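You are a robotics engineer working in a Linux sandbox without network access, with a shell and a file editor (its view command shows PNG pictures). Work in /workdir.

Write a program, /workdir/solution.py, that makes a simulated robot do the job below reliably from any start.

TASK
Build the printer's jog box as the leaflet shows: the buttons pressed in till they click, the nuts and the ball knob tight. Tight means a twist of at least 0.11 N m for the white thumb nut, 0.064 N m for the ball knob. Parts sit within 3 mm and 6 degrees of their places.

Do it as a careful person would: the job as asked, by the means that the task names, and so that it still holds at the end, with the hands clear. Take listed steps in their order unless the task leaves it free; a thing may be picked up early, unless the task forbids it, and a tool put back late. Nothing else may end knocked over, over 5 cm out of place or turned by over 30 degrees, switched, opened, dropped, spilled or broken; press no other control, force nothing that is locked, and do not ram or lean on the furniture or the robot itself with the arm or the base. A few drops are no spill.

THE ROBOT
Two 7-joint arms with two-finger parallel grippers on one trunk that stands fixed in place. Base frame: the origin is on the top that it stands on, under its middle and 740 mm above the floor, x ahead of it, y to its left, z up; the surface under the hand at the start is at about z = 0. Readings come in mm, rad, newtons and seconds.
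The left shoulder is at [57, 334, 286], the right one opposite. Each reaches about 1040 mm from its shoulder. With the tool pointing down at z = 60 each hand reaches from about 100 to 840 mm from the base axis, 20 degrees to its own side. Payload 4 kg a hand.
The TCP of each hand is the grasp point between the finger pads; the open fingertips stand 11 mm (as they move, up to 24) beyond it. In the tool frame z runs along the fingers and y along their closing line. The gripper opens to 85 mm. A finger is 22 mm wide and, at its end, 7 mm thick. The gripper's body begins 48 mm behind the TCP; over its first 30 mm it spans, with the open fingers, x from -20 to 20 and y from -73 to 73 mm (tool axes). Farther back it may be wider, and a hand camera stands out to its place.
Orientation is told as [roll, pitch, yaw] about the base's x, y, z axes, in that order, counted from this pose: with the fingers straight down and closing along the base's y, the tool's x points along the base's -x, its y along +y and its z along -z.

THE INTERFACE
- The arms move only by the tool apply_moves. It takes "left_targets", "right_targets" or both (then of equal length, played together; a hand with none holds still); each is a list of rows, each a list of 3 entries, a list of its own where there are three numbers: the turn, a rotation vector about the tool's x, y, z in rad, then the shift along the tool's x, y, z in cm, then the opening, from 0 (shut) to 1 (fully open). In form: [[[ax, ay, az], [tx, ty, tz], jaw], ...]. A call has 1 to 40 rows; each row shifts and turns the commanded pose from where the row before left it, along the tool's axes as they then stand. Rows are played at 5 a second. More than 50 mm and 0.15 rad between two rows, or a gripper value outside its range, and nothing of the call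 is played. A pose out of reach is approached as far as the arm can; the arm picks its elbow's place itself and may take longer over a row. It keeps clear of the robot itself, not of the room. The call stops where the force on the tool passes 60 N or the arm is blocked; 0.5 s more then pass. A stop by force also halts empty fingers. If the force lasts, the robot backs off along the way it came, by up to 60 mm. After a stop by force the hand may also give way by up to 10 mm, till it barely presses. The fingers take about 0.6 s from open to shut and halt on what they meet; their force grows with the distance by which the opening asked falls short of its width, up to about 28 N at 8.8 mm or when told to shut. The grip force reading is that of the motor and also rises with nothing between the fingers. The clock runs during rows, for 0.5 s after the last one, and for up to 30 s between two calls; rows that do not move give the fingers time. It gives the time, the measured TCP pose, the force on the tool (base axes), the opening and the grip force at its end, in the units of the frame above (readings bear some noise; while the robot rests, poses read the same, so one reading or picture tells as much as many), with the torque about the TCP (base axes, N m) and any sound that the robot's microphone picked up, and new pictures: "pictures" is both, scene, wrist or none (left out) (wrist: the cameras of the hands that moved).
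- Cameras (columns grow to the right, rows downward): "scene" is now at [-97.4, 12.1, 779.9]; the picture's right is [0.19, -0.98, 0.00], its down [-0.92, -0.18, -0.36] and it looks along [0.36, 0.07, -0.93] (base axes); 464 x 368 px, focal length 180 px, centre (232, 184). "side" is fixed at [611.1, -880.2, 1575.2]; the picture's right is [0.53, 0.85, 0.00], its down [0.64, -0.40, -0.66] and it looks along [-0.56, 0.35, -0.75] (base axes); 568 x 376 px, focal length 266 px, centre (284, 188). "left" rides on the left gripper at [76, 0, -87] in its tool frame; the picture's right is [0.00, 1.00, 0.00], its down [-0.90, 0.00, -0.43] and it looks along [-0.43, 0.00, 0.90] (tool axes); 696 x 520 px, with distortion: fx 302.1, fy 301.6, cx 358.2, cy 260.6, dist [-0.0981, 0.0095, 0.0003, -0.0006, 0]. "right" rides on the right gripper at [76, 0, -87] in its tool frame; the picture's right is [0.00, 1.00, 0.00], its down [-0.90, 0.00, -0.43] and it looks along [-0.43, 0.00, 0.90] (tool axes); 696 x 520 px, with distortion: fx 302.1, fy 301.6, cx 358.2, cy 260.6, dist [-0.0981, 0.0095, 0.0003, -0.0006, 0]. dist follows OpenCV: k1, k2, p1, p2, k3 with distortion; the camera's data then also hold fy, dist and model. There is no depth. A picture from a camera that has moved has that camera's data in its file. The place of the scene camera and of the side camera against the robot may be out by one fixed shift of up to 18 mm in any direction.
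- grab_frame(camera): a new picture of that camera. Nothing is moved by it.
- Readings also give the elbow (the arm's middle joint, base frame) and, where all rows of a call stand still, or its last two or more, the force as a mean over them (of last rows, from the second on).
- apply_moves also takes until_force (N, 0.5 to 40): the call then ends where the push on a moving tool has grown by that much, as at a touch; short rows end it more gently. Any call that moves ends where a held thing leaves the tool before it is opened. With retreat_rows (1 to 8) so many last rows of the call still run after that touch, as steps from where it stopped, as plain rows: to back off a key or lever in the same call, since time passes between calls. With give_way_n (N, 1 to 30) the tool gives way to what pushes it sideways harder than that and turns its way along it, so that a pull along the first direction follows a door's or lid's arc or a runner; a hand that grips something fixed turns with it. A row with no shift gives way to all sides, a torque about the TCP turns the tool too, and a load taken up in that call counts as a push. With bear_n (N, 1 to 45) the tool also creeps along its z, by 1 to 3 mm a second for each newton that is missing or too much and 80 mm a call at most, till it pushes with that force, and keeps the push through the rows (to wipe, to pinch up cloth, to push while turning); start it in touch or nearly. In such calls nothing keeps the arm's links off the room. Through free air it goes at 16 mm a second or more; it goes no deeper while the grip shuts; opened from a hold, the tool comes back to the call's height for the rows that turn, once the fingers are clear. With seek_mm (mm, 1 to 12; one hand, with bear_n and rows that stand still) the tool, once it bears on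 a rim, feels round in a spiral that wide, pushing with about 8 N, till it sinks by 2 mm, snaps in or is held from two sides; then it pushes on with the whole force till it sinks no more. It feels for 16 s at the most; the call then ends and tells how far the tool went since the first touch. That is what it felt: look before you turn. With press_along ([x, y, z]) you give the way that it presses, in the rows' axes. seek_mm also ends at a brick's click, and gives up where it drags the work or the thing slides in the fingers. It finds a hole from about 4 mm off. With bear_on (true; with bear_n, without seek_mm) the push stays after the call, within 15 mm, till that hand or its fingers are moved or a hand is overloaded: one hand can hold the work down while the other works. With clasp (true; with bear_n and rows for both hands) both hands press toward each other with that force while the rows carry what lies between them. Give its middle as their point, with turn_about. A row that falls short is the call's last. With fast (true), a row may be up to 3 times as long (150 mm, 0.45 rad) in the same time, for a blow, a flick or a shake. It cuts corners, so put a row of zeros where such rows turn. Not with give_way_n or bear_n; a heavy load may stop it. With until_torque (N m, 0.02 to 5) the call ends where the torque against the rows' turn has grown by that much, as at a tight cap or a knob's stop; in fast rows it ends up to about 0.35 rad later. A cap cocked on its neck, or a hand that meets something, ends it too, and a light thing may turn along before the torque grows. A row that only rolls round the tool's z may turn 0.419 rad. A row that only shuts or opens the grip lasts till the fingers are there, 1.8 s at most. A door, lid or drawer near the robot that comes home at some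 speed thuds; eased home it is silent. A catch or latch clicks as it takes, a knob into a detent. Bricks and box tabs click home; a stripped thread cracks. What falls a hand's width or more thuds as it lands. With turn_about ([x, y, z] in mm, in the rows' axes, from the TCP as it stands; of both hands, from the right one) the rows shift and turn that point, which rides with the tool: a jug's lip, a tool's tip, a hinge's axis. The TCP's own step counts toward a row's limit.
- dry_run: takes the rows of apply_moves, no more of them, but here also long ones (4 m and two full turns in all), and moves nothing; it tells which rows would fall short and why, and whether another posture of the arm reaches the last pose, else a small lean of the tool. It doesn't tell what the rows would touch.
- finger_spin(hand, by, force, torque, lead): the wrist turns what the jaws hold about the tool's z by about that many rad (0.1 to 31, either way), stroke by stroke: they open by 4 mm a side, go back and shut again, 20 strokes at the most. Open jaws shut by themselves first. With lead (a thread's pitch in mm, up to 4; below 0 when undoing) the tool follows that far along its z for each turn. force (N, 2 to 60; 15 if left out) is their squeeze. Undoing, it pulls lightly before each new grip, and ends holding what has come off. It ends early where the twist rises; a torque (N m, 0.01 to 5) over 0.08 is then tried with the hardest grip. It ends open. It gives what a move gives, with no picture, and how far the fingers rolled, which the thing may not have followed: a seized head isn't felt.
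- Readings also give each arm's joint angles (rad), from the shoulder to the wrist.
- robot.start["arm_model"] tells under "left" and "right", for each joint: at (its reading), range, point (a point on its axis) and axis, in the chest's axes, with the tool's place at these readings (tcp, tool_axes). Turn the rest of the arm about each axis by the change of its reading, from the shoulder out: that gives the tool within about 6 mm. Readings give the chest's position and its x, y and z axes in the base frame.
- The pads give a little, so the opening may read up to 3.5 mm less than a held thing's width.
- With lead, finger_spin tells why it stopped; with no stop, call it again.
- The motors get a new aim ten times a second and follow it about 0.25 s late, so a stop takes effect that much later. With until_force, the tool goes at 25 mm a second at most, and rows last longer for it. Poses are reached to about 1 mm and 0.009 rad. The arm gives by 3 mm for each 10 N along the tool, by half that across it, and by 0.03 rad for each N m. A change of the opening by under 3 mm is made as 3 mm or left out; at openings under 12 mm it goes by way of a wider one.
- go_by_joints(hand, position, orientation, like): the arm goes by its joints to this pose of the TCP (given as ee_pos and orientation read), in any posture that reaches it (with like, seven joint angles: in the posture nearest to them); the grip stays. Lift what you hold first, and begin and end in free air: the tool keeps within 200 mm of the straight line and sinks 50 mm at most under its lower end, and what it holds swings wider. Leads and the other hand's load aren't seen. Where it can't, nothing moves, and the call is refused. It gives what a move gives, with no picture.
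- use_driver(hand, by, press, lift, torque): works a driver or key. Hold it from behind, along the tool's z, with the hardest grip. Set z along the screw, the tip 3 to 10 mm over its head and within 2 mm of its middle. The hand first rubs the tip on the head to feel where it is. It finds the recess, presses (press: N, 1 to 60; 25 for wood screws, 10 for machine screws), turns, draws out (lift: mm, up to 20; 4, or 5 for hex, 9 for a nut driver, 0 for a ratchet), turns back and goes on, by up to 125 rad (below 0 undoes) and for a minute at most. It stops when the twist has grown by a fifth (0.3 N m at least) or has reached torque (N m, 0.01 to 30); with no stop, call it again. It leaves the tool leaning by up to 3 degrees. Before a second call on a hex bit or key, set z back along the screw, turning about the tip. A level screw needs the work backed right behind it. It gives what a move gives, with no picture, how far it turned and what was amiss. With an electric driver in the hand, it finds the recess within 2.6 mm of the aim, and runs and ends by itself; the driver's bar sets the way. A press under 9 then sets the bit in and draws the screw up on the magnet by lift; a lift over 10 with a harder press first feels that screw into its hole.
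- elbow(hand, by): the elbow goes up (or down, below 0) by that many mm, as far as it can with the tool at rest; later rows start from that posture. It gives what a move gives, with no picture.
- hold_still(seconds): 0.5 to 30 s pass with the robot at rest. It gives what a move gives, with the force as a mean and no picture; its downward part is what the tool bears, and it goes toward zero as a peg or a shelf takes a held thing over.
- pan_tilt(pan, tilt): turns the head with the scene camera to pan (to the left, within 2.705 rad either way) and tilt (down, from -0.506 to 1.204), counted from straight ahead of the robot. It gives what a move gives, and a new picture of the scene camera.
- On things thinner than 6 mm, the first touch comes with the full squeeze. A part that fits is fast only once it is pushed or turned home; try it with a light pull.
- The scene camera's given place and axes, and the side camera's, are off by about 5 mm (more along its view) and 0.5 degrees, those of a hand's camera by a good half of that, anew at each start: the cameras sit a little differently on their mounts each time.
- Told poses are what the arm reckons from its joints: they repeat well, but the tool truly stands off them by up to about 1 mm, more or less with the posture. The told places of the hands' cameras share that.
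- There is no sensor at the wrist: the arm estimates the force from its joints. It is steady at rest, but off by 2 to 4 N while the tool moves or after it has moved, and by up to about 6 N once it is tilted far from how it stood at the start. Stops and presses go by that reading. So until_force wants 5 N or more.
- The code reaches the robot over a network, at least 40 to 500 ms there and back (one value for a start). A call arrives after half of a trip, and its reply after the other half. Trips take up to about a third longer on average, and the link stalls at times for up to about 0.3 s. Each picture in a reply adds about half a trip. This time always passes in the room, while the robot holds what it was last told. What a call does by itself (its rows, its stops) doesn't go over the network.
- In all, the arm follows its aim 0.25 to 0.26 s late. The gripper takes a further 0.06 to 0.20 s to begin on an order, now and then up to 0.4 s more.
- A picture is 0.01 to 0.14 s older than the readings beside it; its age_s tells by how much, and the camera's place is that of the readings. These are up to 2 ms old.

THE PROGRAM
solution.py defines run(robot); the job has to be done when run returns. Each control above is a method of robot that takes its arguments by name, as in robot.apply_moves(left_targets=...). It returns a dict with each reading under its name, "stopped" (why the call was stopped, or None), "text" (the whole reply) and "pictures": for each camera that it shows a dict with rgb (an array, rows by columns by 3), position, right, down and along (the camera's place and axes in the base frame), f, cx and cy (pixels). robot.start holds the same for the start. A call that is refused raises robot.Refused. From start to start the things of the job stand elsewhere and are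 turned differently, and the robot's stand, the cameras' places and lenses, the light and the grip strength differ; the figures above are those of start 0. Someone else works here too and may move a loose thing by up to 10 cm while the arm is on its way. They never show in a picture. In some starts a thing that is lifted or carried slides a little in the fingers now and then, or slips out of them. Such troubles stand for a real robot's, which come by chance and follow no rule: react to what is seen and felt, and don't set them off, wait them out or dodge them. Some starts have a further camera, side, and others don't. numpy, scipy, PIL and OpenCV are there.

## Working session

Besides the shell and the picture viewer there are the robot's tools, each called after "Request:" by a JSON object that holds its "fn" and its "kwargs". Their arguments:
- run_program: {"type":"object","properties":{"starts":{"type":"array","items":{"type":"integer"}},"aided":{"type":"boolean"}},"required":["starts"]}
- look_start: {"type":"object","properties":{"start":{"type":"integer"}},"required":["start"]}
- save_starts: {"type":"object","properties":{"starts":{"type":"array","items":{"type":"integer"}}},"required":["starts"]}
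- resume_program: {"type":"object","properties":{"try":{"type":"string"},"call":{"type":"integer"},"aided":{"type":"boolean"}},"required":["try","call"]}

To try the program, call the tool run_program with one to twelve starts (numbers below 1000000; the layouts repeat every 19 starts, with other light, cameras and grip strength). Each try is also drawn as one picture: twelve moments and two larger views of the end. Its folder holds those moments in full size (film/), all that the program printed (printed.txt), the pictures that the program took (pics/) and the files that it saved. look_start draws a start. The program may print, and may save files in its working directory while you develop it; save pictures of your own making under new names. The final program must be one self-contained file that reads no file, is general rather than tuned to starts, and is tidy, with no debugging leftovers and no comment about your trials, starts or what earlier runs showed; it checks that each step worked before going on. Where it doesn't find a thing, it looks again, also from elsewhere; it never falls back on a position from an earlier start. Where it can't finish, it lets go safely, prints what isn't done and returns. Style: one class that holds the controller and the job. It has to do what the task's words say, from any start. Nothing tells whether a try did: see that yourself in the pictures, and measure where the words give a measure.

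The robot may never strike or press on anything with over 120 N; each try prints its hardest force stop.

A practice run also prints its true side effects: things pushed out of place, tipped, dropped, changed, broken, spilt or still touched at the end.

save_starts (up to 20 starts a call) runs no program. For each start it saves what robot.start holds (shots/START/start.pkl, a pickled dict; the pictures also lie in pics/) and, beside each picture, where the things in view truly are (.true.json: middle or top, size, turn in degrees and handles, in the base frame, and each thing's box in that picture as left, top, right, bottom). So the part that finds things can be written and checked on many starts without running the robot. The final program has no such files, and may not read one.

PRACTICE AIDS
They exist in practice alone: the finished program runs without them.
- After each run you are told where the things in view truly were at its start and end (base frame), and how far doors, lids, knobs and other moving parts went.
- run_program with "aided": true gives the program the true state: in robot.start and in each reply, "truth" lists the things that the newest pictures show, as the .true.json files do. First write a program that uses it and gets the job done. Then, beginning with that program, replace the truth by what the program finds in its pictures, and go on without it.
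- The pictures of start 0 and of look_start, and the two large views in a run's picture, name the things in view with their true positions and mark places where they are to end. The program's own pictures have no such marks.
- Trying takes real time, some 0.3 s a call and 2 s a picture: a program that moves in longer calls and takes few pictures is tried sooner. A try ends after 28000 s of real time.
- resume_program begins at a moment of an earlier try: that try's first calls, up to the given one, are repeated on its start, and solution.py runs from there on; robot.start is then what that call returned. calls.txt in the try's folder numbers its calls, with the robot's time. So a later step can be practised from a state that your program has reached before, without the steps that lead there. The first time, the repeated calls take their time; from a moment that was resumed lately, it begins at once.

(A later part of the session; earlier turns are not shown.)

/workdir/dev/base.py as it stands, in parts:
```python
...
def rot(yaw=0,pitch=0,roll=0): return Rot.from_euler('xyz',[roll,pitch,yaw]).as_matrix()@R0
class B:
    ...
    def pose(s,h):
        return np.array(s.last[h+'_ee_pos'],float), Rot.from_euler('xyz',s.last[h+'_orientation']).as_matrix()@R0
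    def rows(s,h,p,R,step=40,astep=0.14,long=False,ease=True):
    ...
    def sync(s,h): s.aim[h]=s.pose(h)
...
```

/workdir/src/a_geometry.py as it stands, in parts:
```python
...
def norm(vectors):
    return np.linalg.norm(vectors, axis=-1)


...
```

```bash
cd /workdir; cat $(ls -d runs/* | tail -1)/printed.txt | grep -v -e 'TRUTH.*\(leaflet\|battery\|joystick\|cloth\|board\|stop\|black\|white push\)' | sed 's/; the commanded pose now lies on the row.s line, as far along as the tool got//; s/the force on the tool changed by as much as was asked/TOUCH/' | grep -v '^go.*stopped' | cut -c1-480
```

```text
gripped t 229.3 [409.0, -74.3, 35.1] [0.002, -0.002, -1.569] F [-1.3, -2.2, 1.2] M [0.35, -0.16, 0.02] w 23.7 28.0 | 
nut down, bottom 64.1 t 237.3 [396.1, -1.8, 91.1] [0.002, -0.002, -1.569] F [-0.6, -0.5, 1.4] M [0.04, -0.12, 0.28] w 23.7 27.8 | stopped in row 7 (right hand): TOUCH
   TRUTH {'name': 'white thumb nut', 'centre': [396.0, -2.0, 71.0], 'yaw': 71.0, 'tilt': 0, 'foot_top_z': [64.0, 78.0]}
   TRUTH {'name': 'white thumb nut', 'centre': [452.0, -90.0, 15.0], 'yaw': 29.0, 'tilt': 0, 'foot_top_z': [8.0, 22.0]}
spin t 300.0 [396.5, -2.0, 89.0] [0.007, -0.004, 0.345] F [-0.2, -1.4, 0.0] M [0.14, -0.05, 0.12] w 35.5 0.0 | fingers rolled: 16.93 | strokes: 6
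   TRUTH {'name': 'button panel', 'centre': [345.0, 94.0, 67.0], 'yaw': -90.0, 'tilt': 0, 'foot_top_z': [54.0, 79.0]}
   TRUTH {'name': 'dust collar', 'centre': [462.0, -331.0, 6.0], 'yaw': -13.0, 'tilt': 0, 'foot_top_z': [0.0, 12.0]}
   TRUTH {'name': 'white thumb nut', 'centre': [396.0, -2.0, 69.0], 'yaw': -178.0, 'tilt': 0, 'foot_top_z': [62.0, 76.0]}
   TRUTH {'name': 'white thumb nut', 'centre': [452.0, -90.0, 15.0], 'yaw': 29.0, 'tilt': 0, 'foot_top_z': [8.0, 22.0]}
   TRUTH {'name': 'green push button', 'centre': [296.0, -309.0, 14.0], 'yaw': -59.0, 'tilt': 0, 'foot_top_z': [0.0, 29.0]}
   TRUTH {'name': 'yellow push button', 'centre': [293.0, -135.0, 22.0], 'yaw': -49.0, 'tilt': 0, 'foot_top_z': [8.0, 37.0]}
spin t 370.4 [395.5, -2.3, 87.8] [-0.004, -0.005, 0.344] F [-0.4, -1.6, -0.5] M [0.15, -0.18, 0.16] w 35.5 0.1 | fingers rolled: 15.708 | strokes: 6
   TRUTH {'name': 'button panel', 'centre': [344.0, 94.0, 67.0], 'yaw': -90.0, 'tilt': 0, 'foot_top_z': [54.0, 79.0]}
   TRUTH {'name': 'dust collar', 'centre': [462.0, -331.0, 6.0], 'yaw': -13.0, 'tilt': 0, 'foot_top_z': [0.0, 12.0]}
   TRUTH {'name': 'white thumb nut', 'centre': [395.0, -3.0, 66.0], 'yaw': 4.0, 'tilt': 0, 'foot_top_z': [59.0, 73.0]}
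   TRUTH {'name': 'white thumb nut', 'centre': [452.0, -90.0, 15.0], 'yaw': 29.0, 'tilt': 0, 'foot_top_z': [8.0, 22.0]}
   TRUTH {'name': 'green push button', 'centre': [296.0, -309.0, 14.0], 'yaw': -59.0, 'tilt': 0, 'foot_top_z': [0.0, 29.0]}
   TRUTH {'name': 'yellow push button', 'centre': [293.0, -135.0, 22.0], 'yaw': -49.0, 'tilt': 0, 'foot_top_z': [8.0, 37.0]}
spin t 392.9 [394.6, -2.3, 87.8] [-0.005, -0.002, 2.299] F [-0.6, -1.1, -1.4] M [0.14, -0.1, 0.09] w 35.5 0.0 | fingers rolled: 1.065 | strokes: 3 | stopped: the twist at the wrist rose to the torque asked for
   TRUTH {'name': 'button panel', 'centre': [344.0, 94.0, 67.0], 'yaw': -90.0, 'tilt': 0, 'foot_top_z': [54.0, 79.0]}
   TRUTH {'name': 'dust collar', 'centre': [462.0, -331.0, 6.0], 'yaw': -13.0, 'tilt': 0, 'foot_top_z': [0.0, 12.0]}
   TRUTH {'name': 'white thumb nut', 'centre': [395.0, -3.0, 66.0], 'yaw': -63.0, 'tilt': 0, 'foot_top_z': [59.0, 73.0]}
   TRUTH {'name': 'white thumb nut', 'centre': [452.0, -90.0, 15.0], 'yaw': 29.0, 'tilt': 0, 'foot_top_z': [8.0, 22.0]}
   TRUTH {'name': 'green push button', 'centre': [296.0, -309.0, 14.0], 'yaw': -59.0, 'tilt': 0, 'foot_top_z': [0.0, 29.0]}
   TRUTH {'name': 'yellow push button', 'centre': [293.0, -135.0, 22.0], 'yaw': -49.0, 'tilt': 0, 'foot_top_z': [8.0, 37.0]}
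gripped t 404.6 [452.8, -90.1, 34.9] [-0.003, 0.002, 1.873] F [-0.6, 0.9, -0.4] M [-0.19, -0.14, 0.1] w 23.7 27.8 | 
nut down, bottom 63.8 t 416.6 [294.4, 190.3, 90.8] [-0.001, -0.004, 1.873] F [-0.6, -2.6, 1.3] M [0.5, -0.04, 0.1] w 23.3 27.9 | stopped in row 8 (right hand): TOUCH
   TRUTH {'name': 'white thumb nut', 'centre': [395.0, -2.0, 66.0], 'yaw': -63.0, 'tilt': 0, 'foot_top_z': [59.0, 73.0]}
   TRUTH {'name': 'white thumb nut', 'centre': [294.0, 191.0, 71.0], 'yaw': 30.0, 'tilt': 0, 'foot_top_z': [64.0, 78.0]}
spin t 486.6 [294.6, 191.0, 87.9] [0.01, -0.007, 0.995] F [-0.4, -2.7, -0.3] M [0.53, -0.09, 0.1] w 35.5 0.0 | fingers rolled: 16.581 | strokes: 6
   TRUTH {'name': 'button panel', 'centre': [344.0, 95.0, 67.0], 'yaw': -91.0, 'tilt': 0, 'foot_top_z': [54.0, 79.0]}
   TRUTH {'name': 'dust collar', 'centre': [462.0, -331.0, 6.0], 'yaw': -13.0, 'tilt': 0, 'foot_top_z': [0.0, 12.0]}
   TRUTH {'name': 'white thumb nut', 'centre': [395.0, -2.0, 66.0], 'yaw': -63.0, 'tilt': 0, 'foot_top_z': [59.0, 73.0]}
   TRUTH {'name': 'white thumb nut', 'centre': [294.0, 191.0, 69.0], 'yaw': 161.0, 'tilt': 0, 'foot_top_z': [62.0, 76.0]}
   TRUTH {'name': 'green push button', 'centre': [296.0, -309.0, 14.0], 'yaw': -59.0, 'tilt': 0, 'foot_top_z': [0.0, 29.0]}
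   TRUTH {'name': 'yellow push button', 'centre': [293.0, -135.0, 22.0], 'yaw': -49.0, 'tilt': 0, 'foot_top_z': [8.0, 37.0]}
spin t 557.0 [294.5, 191.5, 85.7] [0.0, -0.01, 0.993] F [-0.4, -2.7, -1.5] M [0.37, -0.2, 0.27] w 35.5 0.0 | fingers rolled: 15.708 | strokes: 6
   TRUTH {'name': 'button panel', 'centre': [344.0, 95.0, 67.0], 'yaw': -91.0, 'tilt': 0, 'foot_top_z': [54.0, 79.0]}
   TRUTH {'name': 'dust collar', 'centre': [462.0, -331.0, 6.0], 'yaw': -13.0, 'tilt': 0, 'foot_top_z': [0.0, 12.0]}
   TRUTH {'name': 'white thumb nut', 'centre': [394.0, -2.0, 66.0], 'yaw': -63.0, 'tilt': 0, 'foot_top_z': [59.0, 73.0]}
   TRUTH {'name': 'white thumb nut', 'centre': [294.0, 191.0, 66.0], 'yaw': -18.0, 'tilt': 0, 'foot_top_z': [59.0, 73.0]}
   TRUTH {'name': 'green push button', 'centre': [296.0, -309.0, 14.0], 'yaw': -59.0, 'tilt': 0, 'foot_top_z': [0.0, 29.0]}
   TRUTH {'name': 'yellow push button', 'centre': [293.0, -135.0, 22.0], 'yaw': -49.0, 'tilt': 0, 'foot_top_z': [8.0, 37.0]}
spin t 579.5 [293.9, 191.5, 85.6] [-0.01, 0.002, 2.712] F [0.0, -1.0, -0.8] M [0.15, 0.05, -0.02] w 35.5 0.2 | fingers rolled: 1.239 | strokes: 3 | stopped: the twist at the wrist rose to the torque asked for
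   TRUTH {'name': 'button panel', 'centre': [344.0, 95.0, 67.0], 'yaw': -91.0, 'tilt': 0, 'foot_top_z': [54.0, 79.0]}
   TRUTH {'name': 'dust collar', 'centre': [462.0, -331.0, 6.0], 'yaw': -13.0, 'tilt': 0, 'foot_top_z': [0.0, 12.0]}
   TRUTH {'name': 'white thumb nut', 'centre': [394.0, -2.0, 66.0], 'yaw': -63.0, 'tilt': 0, 'foot_top_z': [59.0, 73.0]}
   TRUTH {'name': 'white thumb nut', 'centre': [294.0, 191.0, 66.0], 'yaw': -99.0, 'tilt': 0, 'foot_top_z': [59.0, 73.0]}
   TRUTH {'name': 'green push button', 'centre': [296.0, -309.0, 14.0], 'yaw': -59.0, 'tilt': 0, 'foot_top_z': [0.0, 29.0]}
   TRUTH {'name': 'yellow push button', 'centre': [293.0, -135.0, 22.0], 'yaw': -49.0, 'tilt': 0, 'foot_top_z': [8.0, 37.0]}
gripped t 592.7 [293.1, -135.6, 42.4] [-0.002, -0.002, 1.571] F [-0.7, -2.4, -0.1] M [0.37, -0.24, -0.01] w 27.8 28.1 | 
button down, bottom 58.5 t 604.0 [311.4, 12.6, 93.2] [-0.002, -0.002, 1.571] F [0.3, -0.8, 2.6] M [-0.01, 0.18, 0.22] w 27.8 28.1 | stopped in row 7 (right hand): TOUCH
   TRUTH {'name': 'green push button', 'centre': [296.0, -309.0, 14.0], 'yaw': -59.0, 'tilt': 0, 'foot_top_z': [0.0, 29.0]}
   TRUTH {'name': 'yellow push button', 'centre': [311.0, 13.0, 73.0], 'yaw': -49.0, 'tilt': 0, 'foot_top_z': [59.0, 88.0]}
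seek t 609.2 [308.1, 12.0, 83.0] [0.0, 0.002, 1.573] F [0.0, -0.8, 1.4] M [0.39, -0.2, 0.28] w 27.8 27.7 | the right tool went since the first touch: [-3.5, -1.1, -10.4] | stopped in row 2 (right hand): it sank and bears again, or is held from two sides; the commanded pose is now the measured one
   TRUTH {'name': 'green push button', 'centre': [296.0, -309.0, 14.0], 'yaw': -59.0, 'tilt': 0, 'foot_top_z': [0.0, 29.0]}
   TRUTH {'name': 'yellow push button', 'centre': [309.0, 13.0, 57.0], 'yaw': -52.0, 'tilt': 0, 'foot_top_z': [42.0, 71.0]}
press top=70.5 t 617.9 [311.5, 11.8, 94.7] [0.0, 0.002, 1.573] F [-1.1, -2.0, 2.8] M [0.29, -0.21, 0.09] w 0.0 20.9 | stopped in row 16 (right hand): TOUCH
go right [311.  12.  90.] err [-0.1  0.2  3.5] [ 0.002  0.    -0.   ] F [-0.9, -4.6, 9.2] w 0.0 t 623.7  
press top=69.3 t 623.7 [310.9, 12.2, 93.5] [0.0, 0.0, 1.573] F [-0.9, -4.6, 9.2] M [0.17, 0.22, 0.11] w 0.0 17.9 | heard: snap
go right [311.  12. 116.] err [-0.6 -0.5 -4. ] [ 0.    -0.002  0.   ] F [0.7, -2.6, -1.0] w 0.0 t 624.7  
go right [311.  12.  90.] err [0.5 0.6 3.5] [-0.     0.002 -0.   ] F [-1.1, -2.7, 8.8] w 0.0 t 629.5  
press top=69.3 t 629.5 [311.5, 12.6, 93.5] [0.0, 0.0, 1.573] F [-1.1, -2.7, 8.8] M [0.04, -0.04, -0.01] w 0.0 17.3 | 
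go right [311.  12. 130.] err [-0.7 -0.4 -3.4] [ 0.    -0.002  0.   ] F [0.9, -0.7, -2.1] w 0.0 t 630.5  
   TRUTH {'name': 'green push button', 'centre': [296.0, -309.0, 14.0], 'yaw': -59.0, 'tilt': 0, 'foot_top_z': [0.0, 29.0]}
   TRUTH {'name': 'yellow push button', 'centre': [309.0, 13.0, 55.0], 'yaw': -52.0, 'tilt': 0, 'foot_top_z': [41.0, 70.0]}
gripped t 641.0 [296.4, -308.9, 33.6] [-0.004, -0.002, -1.572] F [-0.2, -2.1, 0.9] M [0.26, -0.11, 0.19] w 27.8 27.7 | 
button down, bottom 57.4 t 653.6 [310.6, 54.5, 92.1] [-0.004, -0.002, -1.572] F [-0.9, -1.1, 1.0] M [0.08, -0.27, 0.06] w 27.8 28.1 | stopped in row 7 (right hand): TOUCH
   TRUTH {'name': 'green push button', 'centre': [310.0, 55.0, 73.0], 'yaw': -59.0, 'tilt': 0, 'foot_top_z': [58.0, 87.0]}
   TRUTH {'name': 'yellow push button', 'centre': [309.0, 13.0, 55.0], 'yaw': -52.0, 'tilt': 0, 'foot_top_z': [41.0, 70.0]}
seek t 657.4 [310.4, 54.0, 82.8] [0.0, 0.002, -1.574] F [-2.7, -2.5, 1.6] M [0.15, -0.47, 0.12] w 27.8 27.9 | the right tool went since the first touch: [-0.1, -1.0, -9.0] | stopped in row 2 (right hand): it sank and bears again, or is held from two sides; the commanded pose is now the measured one
   TRUTH {'name': 'green push button', 'centre': [310.0, 54.0, 57.0], 'yaw': -57.0, 'tilt': 0, 'foot_top_z': [42.0, 71.0]}
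   TRUTH {'name': 'yellow push button', 'centre': [309.0, 13.0, 55.0], 'yaw': -52.0, 'tilt': 0, 'foot_top_z': [41.0, 70.0]}
press top=70.7 t 665.5 [311.2, 55.4, 94.9] [0.0, 0.0, -1.574] F [0.2, -2.6, 3.0] M [0.34, 0.12, -0.02] w 0.0 18.3 | stopped in row 16 (right hand): TOUCH
go right [311.   54.5  90. ] err [0.2 0.  4.4] [ 0.005 -0.004 -0.   ] F [-2.0, -1.4, 10.3] w 0.0 t 671.3  
press top=70.2 t 671.3 [311.2, 54.5, 94.4] [0.004, 0.005, -1.574] F [-2.0, -1.4, 10.3] M [0.0, -0.24, 0.08] w 0.0 18.8 | 
go right [311.   54.5 116. ] err [-0.5 -0.7 -4.4] [-0.003  0.004  0.   ] F [0.1, -1.2, -2.3] w 0.0 t 672.3  
go right [311.   54.5  90. ] err [0.7 1.  4.2] [-0.    -0.002 -0.   ] F [-1.4, -3.7, 11.7] w 0.0 t 677.1  
press top=70.0 t 677.1 [311.7, 55.5, 94.2] [0.002, 0.002, -1.574] F [-1.4, -3.7, 11.7] M [0.22, 0.05, 0.0] w 0.0 17.9 | 
go right [311.   54.5 130. ] err [-0.5 -0.9 -4.9] [0.    0.002 0.   ] F [-1.3, -2.9, -1.2] w 0.0 t 678.1  
   TRUTH {'name': 'green push button', 'centre': [310.0, 53.0, 57.0], 'yaw': -57.0, 'tilt': 0, 'foot_top_z': [42.0, 71.0]}
   TRUTH {'name': 'yellow push button', 'centre': [309.0, 13.0, 55.0], 'yaw': -52.0, 'tilt': 0, 'foot_top_z': [41.0, 70.0]}
gripped t 687.2 [461.9, -331.0, 26.1] [0.0, 0.0, -1.567] F [-0.6, -1.8, -0.4] M [0.22, -0.1, -0.02] w 31.1 28.0 | 
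collar down, bottom 60.6 t 701.7 [344.2, 154.1, 85.9] [0.0, 0.0, -1.567] F [-0.1, -1.2, -0.2] M [0.05, -0.21, 0.08] w 31.1 27.9 | 
   TRUTH {'name': 'dust collar', 'centre': [344.0, 154.0, 66.0], 'yaw': -13.0, 'tilt': 0, 'foot_top_z': [60.0, 72.0]}
   TRUTH {'name': 'dust collar', 'centre': [344.0, 154.0, 65.0], 'yaw': -14.0, 'tilt': 0, 'foot_top_z': [59.0, 71.0]}
gripped t 715.4 [501.0, -202.9, 28.9] [0.0, 0.002, -0.002] F [-0.5, -1.0, 0.4] M [0.26, -0.2, 0.11] w 33.7 27.6 | 
ball down, bottom 89.7 t 725.3 [345.3, 154.4, 118.7] [-0.002, 0.0, -1.565] F [-1.8, -0.6, 1.6] M [0.08, -0.17, 0.22] w 33.7 28.3 | stopped in row 9 (right hand): TOUCH
   TRUTH {'name': 'ball knob', 'centre': [345.0, 154.0, 105.0], 'yaw': 32.0, 'tilt': 1, 'foot_top_z': [89.0, 121.0]}
spin t 790.1 [343.9, 153.8, 116.7] [-0.012, -0.012, 0.882] F [0.8, -1.5, 0.2] M [0.34, 0.09, 0.0] w 48.8 0.1 | fingers rolled: 16.406 | strokes: 6
   TRUTH {'name': 'ball knob', 'centre': [345.0, 154.0, 102.0], 'yaw': 173.0, 'tilt': 0, 'foot_top_z': [87.0, 117.0]}
spin t 849.8 [341.7, 154.4, 117.9] [-0.017, -0.011, 0.873] F [-1.3, -1.9, -1.1] M [0.09, -0.31, 0.07] w 48.5 0.1 | fingers rolled: 12.566 | strokes: 5
   TRUTH {'name': 'ball knob', 'centre': [344.0, 154.0, 100.0], 'yaw': 178.0, 'tilt': 0, 'foot_top_z': [85.0, 115.0]}
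spin t 888.8 [342.6, 153.8, 117.5] [-0.01, 0.021, 3.086] F [0.2, -2.5, -0.1] M [0.23, 0.14, 0.21] w 48.8 0.1 | fingers rolled: 4.712 | strokes: 4 | stopped: the twist at the wrist rose to the torque asked for
   TRUTH {'name': 'ball knob', 'centre': [344.0, 154.0, 99.0], 'yaw': -114.0, 'tilt': 0, 'foot_top_z': [84.0, 115.0]}
   TRUTH {'name': 'radio module', 'centre': [339.0, 30.0, 19.0], 'yaw': -92.0, 'tilt': 0, 'foot_top_z': [12.0, 26.0]}
   TRUTH {'name': 'button panel', 'centre': [341.0, 94.0, 67.0], 'yaw': -93.0, 'tilt': 0, 'foot_top_z': [54.0, 79.0]}
   TRUTH {'name': 'dust collar', 'centre': [344.0, 154.0, 65.0], 'yaw': -15.0, 'tilt': 0, 'foot_top_z': [59.0, 71.0]}
   TRUTH {'name': 'white thumb nut', 'centre': [388.0, -4.0, 66.0], 'yaw': -65.0, 'tilt': 0, 'foot_top_z': [59.0, 73.0]}
   TRUTH {'name': 'white thumb nut', 'centre': [295.0, 192.0, 66.0], 'yaw': -101.0, 'tilt': 0, 'foot_top_z': [59.0, 73.0]}
   TRUTH {'name': 'ball knob', 'centre': [344.0, 154.0, 99.0], 'yaw': -114.0, 'tilt': 0, 'foot_top_z': [84.0, 115.0]}
   TRUTH {'name': 'green push button', 'centre': [305.0, 55.0, 57.0], 'yaw': -59.0, 'tilt': 0, 'foot_top_z': [42.0, 71.0]}
   TRUTH {'name': 'yellow push button', 'centre': [304.0, 14.0, 55.0], 'yaw': -54.0, 'tilt': 0, 'foot_top_z': [41.0, 70.0]}
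   TRUTH {'name': 'jog box case', 'centre': [341.0, 94.0, 36.0], 'yaw': -93.0, 'tilt': 0, 'foot_top_z': [8.0, 65.0]}
```

```bash
cd /workdir
cat > dev/e6.py <<'EOF'
def run(robot):
    b=B(robot); pi=np.pi; seen={}
    def both(pl,Rl,pr,Rr,name=None):
        rl=b.rows('left',pl,Rl,45,0.14); rr=b.rows('right',pr,Rr,45,0.14); n=max(len(rl),len(rr))+1
        rl+=[[Z,Z,1.0]]*(n-len(rl)); rr+=[[Z,Z,1.0]]*(n-len(rr))
        r=b.last=robot.apply_moves(left_targets=rl,right_targets=rr,pictures='wrist' if name else 'none')
        for h,p,R in (('left',pl,Rl),('right',pr,Rr)):
            b.aim[h]=(np.array(p,float),R); q,Q=b.pose(h)
            if np.linalg.norm(q-p)>3 or r['stopped']: print('short',name,h,q-p,r['stopped']); b.sync(h)
            if name:
                pic=dict(r['pictures'][h]); pic.update(tool=(q,Q),truth=r.get('truth'),width=r[h+'_grip_width'],hand=h); pickle.dump(pic,open(f'{name}{h[0]}.pkl','wb'))
        print(name,r['t'],r['left_joint angles'],r['right_joint angles'])
    both([440,230,250],rot(0),[440,-200,250],rot(0),'s0')
    both([330,260,250],rot(1.57),[330,-230,250],rot(-1.57))
    both([260,170,250],rot(1.57,-0.1),[260,-170,250],rot(-1.57,-0.1),'s1')
    both([300,300,250],rot(3.1,-0.1),[300,-260,250],rot(-3.1,-0.1),'s2')
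    both([300,400,250],rot(4.3,-0.2),[380,-330,250],rot(-4.5,-0.2),'s3')
EOF
cat dev/base.py dev/e6.py > solution.py
```

```text
(no output)
```

Request:
{"fn": "run_program", "kwargs": {"starts": [1,2,3,4,5,6,7,8], "aided": true}}

```text
start 1: the program ran to its end; ended at 9 s after 5 calls; force stops 0; side effects: none; picture: runs/007_start1/film.png
truly, at the start (base frame, mm): joystick unit middle [290.0, 375.0, 47.0], turned 28.0 degrees; battery block middle [186.0, 307.0, 14.0], turned -87.0 degrees; radio module middle [159.0, 425.0, 7.0], turned 157.0 degrees; button panel middle [407.0, 350.0, 33.0], turned -90.0 degrees; dust collar middle [396.0, -291.0, 6.0], turned -46.0 degrees; white thumb nut middle [496.0, -91.0, 9.0], turned 164.0 degrees; white thumb nut middle [465.0, 122.0, 15.0], turned 171.0 degrees; ball knob middle [576.0, -224.0, 15.0], turned 121.0 degrees; white push button middle [303.0, -220.0, 22.0], turned 159.0 degrees; green push button middle [134.0, -42.0, 14.0], turned -173.0 degrees; yellow push button middle [296.0, -50.0, 22.0], turned 2.0 degrees; black push button middle [365.0, -167.0, 22.0], turned -8.0 degrees; black push button middle [322.0, -114.0, 22.0], turned -148.0 degrees; trial print middle [680.0, 600.0, 45.0], turned -76.0 degrees; printed cone middle [660.0, 680.0, 35.0], turned -90.0 degrees; jog box case middle [340.0, 100.0, 36.0], turned -90.0 degrees
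truly, at the end (base frame, mm): joystick unit middle [290.0, 375.0, 47.0], turned 28.0 degrees; battery block middle [186.0, 307.0, 14.0], turned -87.0 degrees; radio module middle [159.0, 425.0, 7.0], turned 157.0 degrees; button panel middle [407.0, 350.0, 33.0], turned -90.0 degrees; dust collar middle [396.0, -291.0, 6.0], turned -46.0 degrees; white thumb nut middle [496.0, -91.0, 9.0], turned 164.0 degrees; white thumb nut middle [465.0, 122.0, 15.0], turned 171.0 degrees; ball knob middle [576.0, -224.0, 15.0], turned 121.0 degrees; white push button middle [303.0, -220.0, 22.0], turned 159.0 degrees; green push button middle [134.0, -42.0, 14.0], turned -173.0 degrees; yellow push button middle [296.0, -50.0, 22.0], turned 2.0 degrees; black push button middle [365.0, -167.0, 22.0], turned -8.0 degrees; black push button middle [322.0, -114.0, 22.0], turned -148.0 degrees; stop button middle [50.0, -192.0, 20.0], turned -15.0 degrees; jog box case middle [340.0, 100.0, 36.0], turned -90.0 degrees; jog box parts board middle [340.0, 100.0, 10.0], turned -90.0 degrees
s0 2.7 [0.969, 0.344, 0.958, 1.773, -0.302, 1.182, -3.063] [0.246, 0.283, -0.103, 1.717, 0.031, 1.143, 2.784]
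short None left [26.9 -6.6 -0.8] None
short None right [23.8  5.7 -0.4] None
None 5.4 [1.072, 1.241, 2.351, 2.016, -0.866, 2.049, -3.06] [0.375, 0.079, 0.042, 1.976, -0.009, 1.086, 1.58]
short s1 left [94.6 83.2 -0.8] None
short s1 right [ 81.6 -46.4  -0.3] None
s1 6.2 [1.073, 1.237, 2.351, 2.019, -0.859, 2.049, -3.058] [0.41, 0.063, 0.019, 1.993, 0.012, 1.089, 1.47]
short s2 left [ 53.  -44.3  -2. ] None
short s2 right [37.4 39.2 -0.4] None
s2 7.4 [1.073, 1.241, 2.361, 2.032, -0.855, 2.042, -3.061] [0.414, 0.058, 0.026, 2.0, 0.019, 1.098, 1.285]
short s3 left [  51.6 -141.2   -2.4] None
short s3 right [-39.3 102.1  -0.3] None
s3 8.5 [1.066, 1.241, 2.365, 2.039, -0.85, 2.04, -3.068] [0.401, 0.072, 0.047, 1.984, 0.01, 1.119, 1.129]

start 2: the program ran to its end; ended at 14 s after 5 calls; force stops 0; side effects: none; picture: runs/007_start2/film.png
truly, at the start (base frame, mm): joystick unit middle [102.0, 180.0, 39.0], turned -114.0 degrees; battery block middle [210.0, 265.0, 17.0], turned -180.0 degrees; radio module middle [209.0, 439.0, 11.0], turned 154.0 degrees; button panel middle [407.0, 300.0, 33.0], turned -90.0 degrees; dust collar middle [469.0, -370.0, 6.0], turned 141.0 degrees; white thumb nut middle [473.0, -82.0, 15.0], turned -85.0 degrees; white thumb nut middle [473.0, 28.0, 15.0], turned 85.0 degrees; ball knob middle [464.0, -203.0, 23.0], turned 162.0 degrees; white push button middle [60.0, -128.0, 14.0], turned -41.0 degrees; green push button middle [238.0, -119.0, 22.0], turned 142.0 degrees; yellow push button middle [211.0, -292.0, 22.0], turned -137.0 degrees; black push button middle [167.0, -85.0, 14.0], turned 116.0 degrees; black push button middle [271.0, -305.0, 22.0], turned -151.0 degrees; stop button middle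 [211.0, -170.0, 28.0], turned -168.0 degrees; jog box leaflet middle [610.0, -35.0, 133.0], turned -87.0 degrees; jog box case middle [340.0, 50.0, 36.0], turned -90.0 degrees
truly, at the end (base frame, mm): joystick unit middle [102.0, 180.0, 39.0], turned -114.0 degrees; battery block middle [210.0, 265.0, 17.0], turned -180.0 degrees; radio module middle [209.0, 439.0, 11.0], turned 154.0 degrees; button panel middle [407.0, 300.0, 33.0], turned -90.0 degrees; dust collar middle [469.0, -370.0, 6.0], turned 141.0 degrees; white thumb nut middle [473.0, -82.0, 15.0], turned -85.0 degrees; white thumb nut middle [473.0, 28.0, 15.0], turned 85.0 degrees; ball knob middle [464.0, -203.0, 23.0], turned 162.0 degrees; white push button middle [60.0, -128.0, 14.0], turned -41.0 degrees; green push button middle [238.0, -119.0, 22.0], turned 142.0 degrees; yellow push button middle [211.0, -292.0, 22.0], turned -137.0 degrees; black push button middle [167.0, -85.0, 14.0], turned 116.0 degrees; black push button middle [271.0, -305.0, 22.0], turned -151.0 degrees; stop button middle [211.0, -170.0, 28.0], turned -168.0 degrees; yellow cloth middle [309.0, -581.0, 21.0], its own corners [[252.0, -645.0, 1.0], [227.0, -578.0, 1.0], [382.0, -590.0, 1.0], [358.0, -695.0, 2.0]], 24% lying open; jog box leaflet middle [610.0, -35.0, 133.0], turned -87.0 degrees
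s0 1.8 [-0.438, 0.419, -0.97, 1.724, 0.37, 1.196, 2.51] [-0.134, 0.342, -0.618, 1.707, 0.213, 1.161, 2.601]
None 5.5 [-0.456, 0.024, -0.717, 2.039, 0.024, 1.08, 1.3] [-0.054, 0.037, -0.412, 2.023, 0.014, 1.086, 1.208]
s1 7.3 [-0.182, 0.035, -0.948, 2.042, 0.106, 1.15, 0.756] [0.162, 0.019, -0.604, 2.047, 0.094, 1.152, 0.761]
s2 10.8 [-0.473, 0.007, -0.578, 2.058, -0.005, 1.178, -0.061] [-0.073, 0.017, -0.323, 2.047, -0.021, 1.178, -0.199]
s3 14.2 [-0.707, 0.054, -0.274, 2.026, -0.124, 1.218, -0.674] [-0.23, 0.147, -0.054, 1.918, -0.192, 1.159, -1.1]

start 3: the program ran to its end; ended at 18 s after 5 calls; force stops 0; side effects: none; picture: runs/007_start3/film.png
truly, at the start (base frame, mm): joystick unit middle [196.0, 180.0, 47.0], turned 3.0 degrees; battery block middle [171.0, 267.0, 12.0], turned -160.0 degrees; radio module middle [257.0, 377.0, 12.0], turned 88.0 degrees; button panel middle [407.0, 250.0, 33.0], turned -90.0 degrees; dust collar middle [480.0, -391.0, 6.0], turned -84.0 degrees; white thumb nut middle [483.0, -195.0, 15.0], turned 11.0 degrees; white thumb nut middle [499.0, 46.0, 12.0], turned 91.0 degrees; ball knob middle [501.0, -272.0, 15.0], turned -119.0 degrees; white push button middle [290.0, -204.0, 22.0], turned 167.0 degrees; green push button middle [133.0, -229.0, 14.0], turned 93.0 degrees; yellow push button middle [361.0, -204.0, 22.0], turned -147.0 degrees; black push button middle [286.0, -358.0, 22.0], turned 29.0 degrees; black push button middle [204.0, -210.0, 22.0], turned 179.0 degrees; stop button middle [103.0, -144.0, 20.0], turned 49.0 degrees; jog box leaflet middle [624.0, -12.0, 133.0], turned -91.0 degrees; jog box case middle [340.0, 0.0, 36.0], turned -90.0 degrees
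truly, at the end (base frame, mm): joystick unit middle [196.0, 180.0, 47.0], turned 3.0 degrees; battery block middle [171.0, 267.0, 12.0], turned -160.0 degrees; radio module middle [257.0, 377.0, 12.0], turned 88.0 degrees; button panel middle [407.0, 250.0, 33.0], turned -90.0 degrees; dust collar middle [480.0, -391.0, 6.0], turned -84.0 degrees; white thumb nut middle [483.0, -195.0, 15.0], turned 11.0 degrees; white thumb nut middle [499.0, 46.0, 12.0], turned 91.0 degrees; ball knob middle [501.0, -272.0, 15.0], turned -119.0 degrees; white push button middle [290.0, -204.0, 22.0], turned 167.0 degrees; green push button middle [133.0, -229.0, 14.0], turned 93.0 degrees; yellow push button middle [361.0, -204.0, 22.0], turned -147.0 degrees; black push button middle [286.0, -358.0, 22.0], turned 29.0 degrees; black push button middle [204.0, -210.0, 22.0], turned 179.0 degrees; stop button middle [103.0, -144.0, 20.0], turned 49.0 degrees; yellow cloth middle [310.0, -631.0, 21.0], its own corners [[252.0, -695.0, 1.0], [227.0, -628.0, 1.0], [382.0, -640.0, 1.0], [358.0, -745.0, 2.0]], 24% lying open; jog box case middle [340.0, 0.0, 36.0], turned -90.0 degrees
s0 2.2 [0.119, 0.269, -0.175, 1.744, 0.052, 1.134, 2.831] [-0.162, 0.351, -0.656, 1.705, 0.23, 1.164, 2.585]
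None 6.6 [0.204, 0.002, -0.045, 2.058, 0.0, 1.079, 1.323] [-0.084, 0.037, -0.447, 2.023, 0.021, 1.082, 1.201]
s1 8.8 [0.452, 0.012, -0.309, 2.053, 0.084, 1.15, 0.773] [0.127, 0.021, -0.63, 2.047, 0.091, 1.148, 0.771]
s2 13.1 [0.115, -0.009, 0.007, 2.073, -0.009, 1.18, -0.063] [-0.098, 0.019, -0.353, 2.046, -0.017, 1.176, -0.206]
s3 17.3 [-0.173, 0.04, 0.293, 2.044, -0.15, 1.223, -0.628] [-0.255, 0.148, -0.08, 1.916, -0.19, 1.159, -1.096]

start 4: the program ran to its end; ended at 15 s after 5 calls; force stops 0; side effects: none; picture: runs/007_start4/film.png
truly, at the start (base frame, mm): joystick unit middle [269.0, 245.0, 47.0], turned 149.0 degrees; battery block middle [137.0, 231.0, 9.0], turned -18.0 degrees; radio module middle [175.0, 311.0, 11.0], turned -164.0 degrees; button panel middle [407.0, 250.0, 33.0], turned -90.0 degrees; dust collar middle [478.0, -314.0, 14.0], turned 159.0 degrees; white thumb nut middle [442.0, -1.0, 15.0], turned -105.0 degrees; white thumb nut middle [484.0, -78.0, 15.0], turned -47.0 degrees; ball knob middle [415.0, -257.0, 23.0], turned 26.0 degrees; white push button middle [215.0, -134.0, 22.0], turned -91.0 degrees; green push button middle [279.0, -222.0, 22.0], turned -145.0 degrees; yellow push button middle [267.0, -369.0, 22.0], turned 36.0 degrees; black push button middle [170.0, -251.0, 13.0], turned 122.0 degrees; black push button middle [197.0, -364.0, 22.0], turned 4.0 degrees; stop button middle [286.0, -427.0, 20.0], turned 63.0 degrees; jog box leaflet middle [618.0, 40.0, 133.0], turned -91.0 degrees; jog box case middle [340.0, 0.0, 36.0], turned -90.0 degrees
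truly, at the end (base frame, mm): joystick unit middle [269.0, 245.0, 47.0], turned 149.0 degrees; battery block middle [137.0, 231.0, 9.0], turned -18.0 degrees; radio module middle [175.0, 311.0, 11.0], turned -164.0 degrees; button panel middle [407.0, 250.0, 33.0], turned -90.0 degrees; dust collar middle [478.0, -314.0, 14.0], turned 159.0 degrees; white thumb nut middle [442.0, -1.0, 15.0], turned -105.0 degrees; white thumb nut middle [484.0, -78.0, 15.0], turned -47.0 degrees; ball knob middle [415.0, -257.0, 23.0], turned 26.0 degrees; white push button middle [215.0, -134.0, 22.0], turned -91.0 degrees; green push button middle [279.0, -222.0, 22.0], turned -145.0 degrees; yellow push button middle [267.0, -369.0, 22.0], turned 36.0 degrees; black push button middle [170.0, -251.0, 13.0], turned 122.0 degrees; black push button middle [197.0, -364.0, 22.0], turned 4.0 degrees; stop button middle [286.0, -427.0, 20.0], turned 63.0 degrees; yellow cloth middle [310.0, -631.0, 21.0], its own corners [[252.0, -695.0, 1.0], [227.0, -628.0, 1.0], [382.0, -640.0, 1.0], [358.0, -745.0, 2.0]], 24% lying open; jog box case middle [340.0, 0.0, 36.0], turned -90.0 degrees
s0 2.0 [-0.024, 0.284, -0.36, 1.737, 0.108, 1.14, 2.773] [-0.457, 0.548, -1.204, 1.698, 0.534, 1.272, 2.278]
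None 5.9 [0.049, 0.01, -0.201, 2.047, 0.005, 1.086, 1.318] [-0.553, 0.073, -0.946, 2.014, 0.07, 1.08, 1.152]
s1 7.8 [0.304, 0.014, -0.459, 2.049, 0.089, 1.15, 0.77] [-0.311, 0.051, -1.089, 2.04, 0.126, 1.15, 0.735]
s2 11.5 [-0.024, -0.005, -0.127, 2.07, -0.012, 1.178, -0.052] [-0.49, 0.035, -0.754, 2.039, 0.002, 1.173, -0.225]
s3 15.2 [-0.297, 0.038, 0.159, 2.042, -0.145, 1.216, -0.637] [-0.621, 0.18, -0.51, 1.908, -0.112, 1.143, -1.189]

start 5: the program ran to its end; ended at 14 s after 5 calls; force stops 0; side effects: none; picture: runs/007_start5/film.png
truly, at the start (base frame, mm): joystick unit middle [164.0, 101.0, 43.0], turned 121.0 degrees; battery block middle [175.0, 188.0, 13.0], turned -52.0 degrees; radio module middle [217.0, 270.0, 15.0], turned -156.0 degrees; button panel middle [407.0, 200.0, 33.0], turned -90.0 degrees; dust collar middle [374.0, -289.0, 14.0], turned 23.0 degrees; white thumb nut middle [380.0, -240.0, 15.0], turned 6.0 degrees; white thumb nut middle [456.0, -28.0, 15.0], turned 45.0 degrees; ball knob middle [571.0, -327.0, 15.0], turned -23.0 degrees; white push button middle [225.0, -381.0, 22.0], turned 127.0 degrees; green push button middle [215.0, -202.0, 22.0], turned -45.0 degrees; yellow push button middle [331.0, -401.0, 22.0], turned 140.0 degrees; black push button middle [244.0, -283.0, 22.0], turned 162.0 degrees; stop button middle [317.0, -207.0, 28.0], turned 178.0 degrees; jog box leaflet middle [620.0, -47.0, 133.0], turned -88.0 degrees; jog box case middle [340.0, -50.0, 36.0], turned -90.0 degrees; jog box parts board middle [340.0, -50.0, 10.0], turned -90.0 degrees
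truly, at the end (base frame, mm): joystick unit middle [164.0, 101.0, 43.0], turned 121.0 degrees; battery block middle [175.0, 188.0, 13.0], turned -52.0 degrees; radio module middle [217.0, 270.0, 15.0], turned -156.0 degrees; button panel middle [407.0, 200.0, 33.0], turned -90.0 degrees; dust collar middle [374.0, -289.0, 14.0], turned 23.0 degrees; white thumb nut middle [380.0, -240.0, 15.0], turned 6.0 degrees; white thumb nut middle [456.0, -28.0, 15.0], turned 45.0 degrees; ball knob middle [571.0, -327.0, 15.0], turned -23.0 degrees; white push button middle [225.0, -381.0, 22.0], turned 127.0 degrees; green push button middle [215.0, -202.0, 22.0], turned -45.0 degrees; yellow push button middle [331.0, -401.0, 22.0], turned 140.0 degrees; black push button middle [244.0, -283.0, 22.0], turned 162.0 degrees; black push button middle [118.0, -191.0, 14.0], turned 104.0 degrees; stop button middle [317.0, -207.0, 28.0], turned 178.0 degrees; jog box case middle [340.0, -50.0, 36.0], turned -90.0 degrees; jog box parts board middle [340.0, -50.0, 10.0], turned -90.0 degrees
s0 1.8 [-0.12, 0.3, -0.489, 1.735, 0.152, 1.145, 2.73] [-0.494, 0.628, -1.337, 1.695, 0.63, 1.333, 2.182]
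None 5.5 [-0.058, 0.01, -0.309, 2.047, 0.005, 1.084, 1.319] [-0.686, 0.105, -1.108, 2.011, 0.108, 1.086, 1.1]
s1 7.2 [0.199, 0.016, -0.559, 2.049, 0.087, 1.15, 0.771] [-0.421, 0.072, -1.218, 2.039, 0.15, 1.155, 0.703]
s2 10.7 [-0.12, -0.005, -0.222, 2.068, -0.014, 1.178, -0.054] [-0.583, 0.049, -0.853, 2.033, 0.01, 1.176, -0.23]
s3 14.2 [-0.384, 0.044, 0.068, 2.037, -0.141, 1.22, -0.646] [-0.689, 0.19, -0.592, 1.904, -0.094, 1.143, -1.21]

start 6: the program ran to its end; ended at 15 s after 5 calls; force stops 0; side effects: none; picture: runs/007_start6/film.png
truly, at the start (base frame, mm): joystick unit middle [117.0, 182.0, 39.0], turned -3.0 degrees; battery block middle [222.0, 231.0, 17.0], turned 25.0 degrees; radio module middle [201.0, 299.0, 15.0], turned -146.0 degrees; button panel middle [407.0, 250.0, 33.0], turned -90.0 degrees; dust collar middle [494.0, -335.0, 11.0], turned 157.0 degrees; white thumb nut middle [455.0, -115.0, 15.0], turned 3.0 degrees; white thumb nut middle [453.0, -188.0, 15.0], turned 27.0 degrees; ball knob middle [389.0, -279.0, 23.0], turned -98.0 degrees; white push button middle [101.0, -163.0, 14.0], turned -85.0 degrees; green push button middle [170.0, -282.0, 13.0], turned 83.0 degrees; yellow push button middle [278.0, -328.0, 22.0], turned -121.0 degrees; black push button middle [306.0, -261.0, 22.0], turned -15.0 degrees; black push button middle [368.0, -198.0, 22.0], turned 33.0 degrees; stop button middle [208.0, -141.0, 28.0], turned 170.0 degrees; jog box leaflet middle [612.0, 52.0, 133.0], turned -93.0 degrees; jog box case middle [340.0, 0.0, 36.0], turned -90.0 degrees
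truly, at the end (base frame, mm): joystick unit middle [117.0, 182.0, 39.0], turned -3.0 degrees; battery block middle [222.0, 231.0, 17.0], turned 25.0 degrees; radio module middle [201.0, 299.0, 15.0], turned -146.0 degrees; button panel middle [407.0, 250.0, 33.0], turned -90.0 degrees; dust collar middle [494.0, -335.0, 11.0], turned 157.0 degrees; white thumb nut middle [455.0, -115.0, 15.0], turned 3.0 degrees; white thumb nut middle [453.0, -188.0, 15.0], turned 27.0 degrees; ball knob middle [389.0, -279.0, 23.0], turned -98.0 degrees; white push button middle [101.0, -163.0, 14.0], turned -85.0 degrees; green push button middle [170.0, -282.0, 13.0], turned 83.0 degrees; yellow push button middle [278.0, -328.0, 22.0], turned -121.0 degrees; black push button middle [306.0, -261.0, 22.0], turned -15.0 degrees; black push button middle [368.0, -198.0, 22.0], turned 33.0 degrees; stop button middle [208.0, -141.0, 28.0], turned 170.0 degrees; yellow cloth middle [309.0, -631.0, 21.0], its own corners [[252.0, -695.0, 1.0], [227.0, -628.0, 1.0], [382.0, -640.0, 1.0], [358.0, -745.0, 2.0]], 24% lying open; jog box case middle [340.0, 0.0, 36.0], turned -90.0 degrees
s0 1.8 [-0.321, 0.354, -0.773, 1.728, 0.265, 1.166, 2.618] [-0.361, 0.449, -0.991, 1.696, 0.398, 1.215, 2.417]
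None 5.6 [-0.288, 0.019, -0.546, 2.04, 0.017, 1.084, 1.309] [-0.356, 0.052, -0.73, 2.018, 0.04, 1.08, 1.18]
s1 7.4 [-0.019, 0.028, -0.787, 2.044, 0.103, 1.15, 0.752] [-0.133, 0.028, -0.897, 2.046, 0.103, 1.148, 0.759]
s2 11.0 [-0.326, -0.002, -0.428, 2.066, -0.01, 1.175, -0.056] [-0.328, 0.03, -0.592, 2.039, -0.005, 1.178, -0.223]
s3 14.6 [-0.576, 0.049, -0.129, 2.032, -0.134, 1.22, -0.654] [-0.504, 0.168, -0.375, 1.908, -0.136, 1.15, -1.169]

start 7: the program ran to its end; ended at 17 s after 5 calls; force stops 0; side effects: none; picture: runs/007_start7/film.png
truly, at the start (base frame, mm): joystick unit middle [202.0, 329.0, 47.0], turned -165.0 degrees; battery block middle [40.0, 244.0, 9.0], turned -17.0 degrees; radio module middle [218.0, 459.0, 7.0], turned -177.0 degrees; button panel middle [357.0, 300.0, 33.0], turned -90.0 degrees; dust collar middle [443.0, -252.0, 11.0], turned 101.0 degrees; white thumb nut middle [432.0, -154.0, 15.0], turned 9.0 degrees; white thumb nut middle [445.0, 163.0, 12.0], turned -82.0 degrees; ball knob middle [345.0, -298.0, 23.0], turned 33.0 degrees; white push button middle [298.0, -101.0, 22.0], turned -28.0 degrees; green push button middle [158.0, -338.0, 13.0], turned 5.0 degrees; yellow push button middle [251.0, -332.0, 14.0], turned -70.0 degrees; black push button middle [57.0, -242.0, 14.0], turned 165.0 degrees; black push button middle [174.0, -214.0, 22.0], turned 0.0 degrees; stop button middle [164.0, -119.0, 28.0], turned -100.0 degrees; jog box leaflet middle [573.0, 23.0, 133.0], turned -89.0 degrees; jog box case middle [290.0, 50.0, 36.0], turned -90.0 degrees
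truly, at the end (base frame, mm): joystick unit middle [202.0, 329.0, 47.0], turned -165.0 degrees; battery block middle [40.0, 244.0, 9.0], turned -17.0 degrees; radio module middle [218.0, 459.0, 7.0], turned -177.0 degrees; button panel middle [357.0, 300.0, 33.0], turned -90.0 degrees; dust collar middle [443.0, -252.0, 11.0], turned 101.0 degrees; white thumb nut middle [432.0, -154.0, 15.0], turned 9.0 degrees; white thumb nut middle [445.0, 163.0, 12.0], turned -82.0 degrees; ball knob middle [345.0, -298.0, 23.0], turned 33.0 degrees; white push button middle [298.0, -101.0, 22.0], turned -28.0 degrees; green push button middle [158.0, -338.0, 13.0], turned 5.0 degrees; yellow push button middle [251.0, -332.0, 14.0], turned -70.0 degrees; black push button middle [57.0, -242.0, 14.0], turned 165.0 degrees; black push button middle [174.0, -214.0, 22.0], turned 0.0 degrees; stop button middle [164.0, -119.0, 28.0], turned -100.0 degrees; yellow cloth middle [259.0, -581.0, 21.0], its own corners [[202.0, -645.0, 1.0], [177.0, -578.0, 1.0], [332.0, -590.0, 1.0], [308.0, -695.0, 2.0]], 24% lying open; purple filament reel middle [575.0, -662.0, 99.0], turned -40.0 degrees
s0 2.3 [-0.597, 0.627, -1.375, 1.724, 0.635, 1.33, 2.231] [0.166, 0.291, -0.206, 1.714, 0.063, 1.147, 2.752]
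None 6.5 [-0.901, 0.066, -1.183, 2.033, 0.068, 1.08, 1.258] [0.279, 0.024, -0.07, 2.033, -0.002, 1.086, 1.223]
s1 8.6 [-0.508, 0.101, -1.335, 2.039, 0.183, 1.161, 0.663] [0.482, 0.005, -0.272, 2.056, 0.079, 1.148, 0.782]
s2 12.5 [-0.813, 0.021, -0.923, 2.051, 0.012, 1.18, -0.077] [0.223, 0.009, -0.024, 2.054, -0.026, 1.176, -0.197]
s3 16.5 [-1.014, 0.075, -0.597, 2.018, -0.098, 1.216, -0.705] [0.023, 0.14, 0.236, 1.929, -0.232, 1.168, -1.049]

start 8: the program ran to its end; ended at 15 s after 5 calls; force stops 0; side effects: none; picture: runs/007_start8/film.png
truly, at the start (base frame, mm): joystick unit middle [228.0, 260.0, 47.0], turned -88.0 degrees; radio module middle [249.0, 363.0, 15.0], turned -32.0 degrees; button panel middle [407.0, 250.0, 33.0], turned -90.0 degrees; dust collar middle [467.0, -373.0, 13.0], turned 51.0 degrees; white thumb nut middle [455.0, -51.0, 15.0], turned -62.0 degrees; white thumb nut middle [482.0, 44.0, 15.0], turned 64.0 degrees; ball knob middle [393.0, -357.0, 23.0], turned -104.0 degrees; white push button middle [240.0, -252.0, 22.0], turned 78.0 degrees; green push button middle [344.0, -233.0, 22.0], turned -123.0 degrees; yellow push button middle [338.0, -165.0, 22.0], turned -167.0 degrees; black push button middle [180.0, -223.0, 13.0], turned 90.0 degrees; stop button middle [316.0, -332.0, 28.0], turned -87.0 degrees; jog box leaflet middle [619.0, -39.0, 133.0], turned -88.0 degrees; jog box case middle [340.0, 0.0, 36.0], turned -90.0 degrees; jog box parts board middle [340.0, 0.0, 10.0], turned -90.0 degrees
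truly, at the end (base frame, mm): joystick unit middle [228.0, 260.0, 47.0], turned -88.0 degrees; battery block middle [117.0, 156.0, 9.0], turned -92.0 degrees; radio module middle [249.0, 363.0, 15.0], turned -32.0 degrees; button panel middle [407.0, 250.0, 33.0], turned -90.0 degrees; dust collar middle [467.0, -373.0, 13.0], turned 51.0 degrees; white thumb nut middle [455.0, -51.0, 15.0], turned -62.0 degrees; white thumb nut middle [482.0, 44.0, 15.0], turned 64.0 degrees; ball knob middle [393.0, -357.0, 23.0], turned -104.0 degrees; white push button middle [240.0, -252.0, 22.0], turned 78.0 degrees; green push button middle [344.0, -233.0, 22.0], turned -123.0 degrees; yellow push button middle [338.0, -165.0, 22.0], turned -167.0 degrees; black push button middle [128.0, -222.0, 14.0], turned 171.0 degrees; black push button middle [180.0, -223.0, 13.0], turned 90.0 degrees; stop button middle [316.0, -332.0, 28.0], turned -87.0 degrees; yellow cloth middle [309.0, -631.0, 21.0], its own corners [[252.0, -695.0, 1.0], [227.0, -628.0, 1.0], [382.0, -640.0, 1.0], [358.0, -745.0, 2.0]], 24% lying open; jog box case middle [340.0, 0.0, 36.0], turned -90.0 degrees
s0 1.7 [-0.567, 0.546, -1.251, 1.726, 0.543, 1.271, 2.332] [-0.14, 0.344, -0.625, 1.707, 0.216, 1.161, 2.597]
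None 5.5 [-0.728, 0.051, -1.0, 2.033, 0.049, 1.084, 1.276] [-0.056, 0.037, -0.419, 2.025, 0.019, 1.082, 1.197]
s1 7.5 [-0.412, 0.065, -1.204, 2.04, 0.145, 1.152, 0.717] [0.155, 0.016, -0.606, 2.051, 0.091, 1.145, 0.768]
s2 11.3 [-0.702, 0.012, -0.803, 2.056, 0.0, 1.176, -0.063] [-0.079, 0.016, -0.328, 2.051, -0.021, 1.171, -0.202]
s3 14.9 [-0.915, 0.065, -0.485, 2.023, -0.112, 1.211, -0.684] [-0.237, 0.15, -0.058, 1.916, -0.197, 1.161, -1.094]
```

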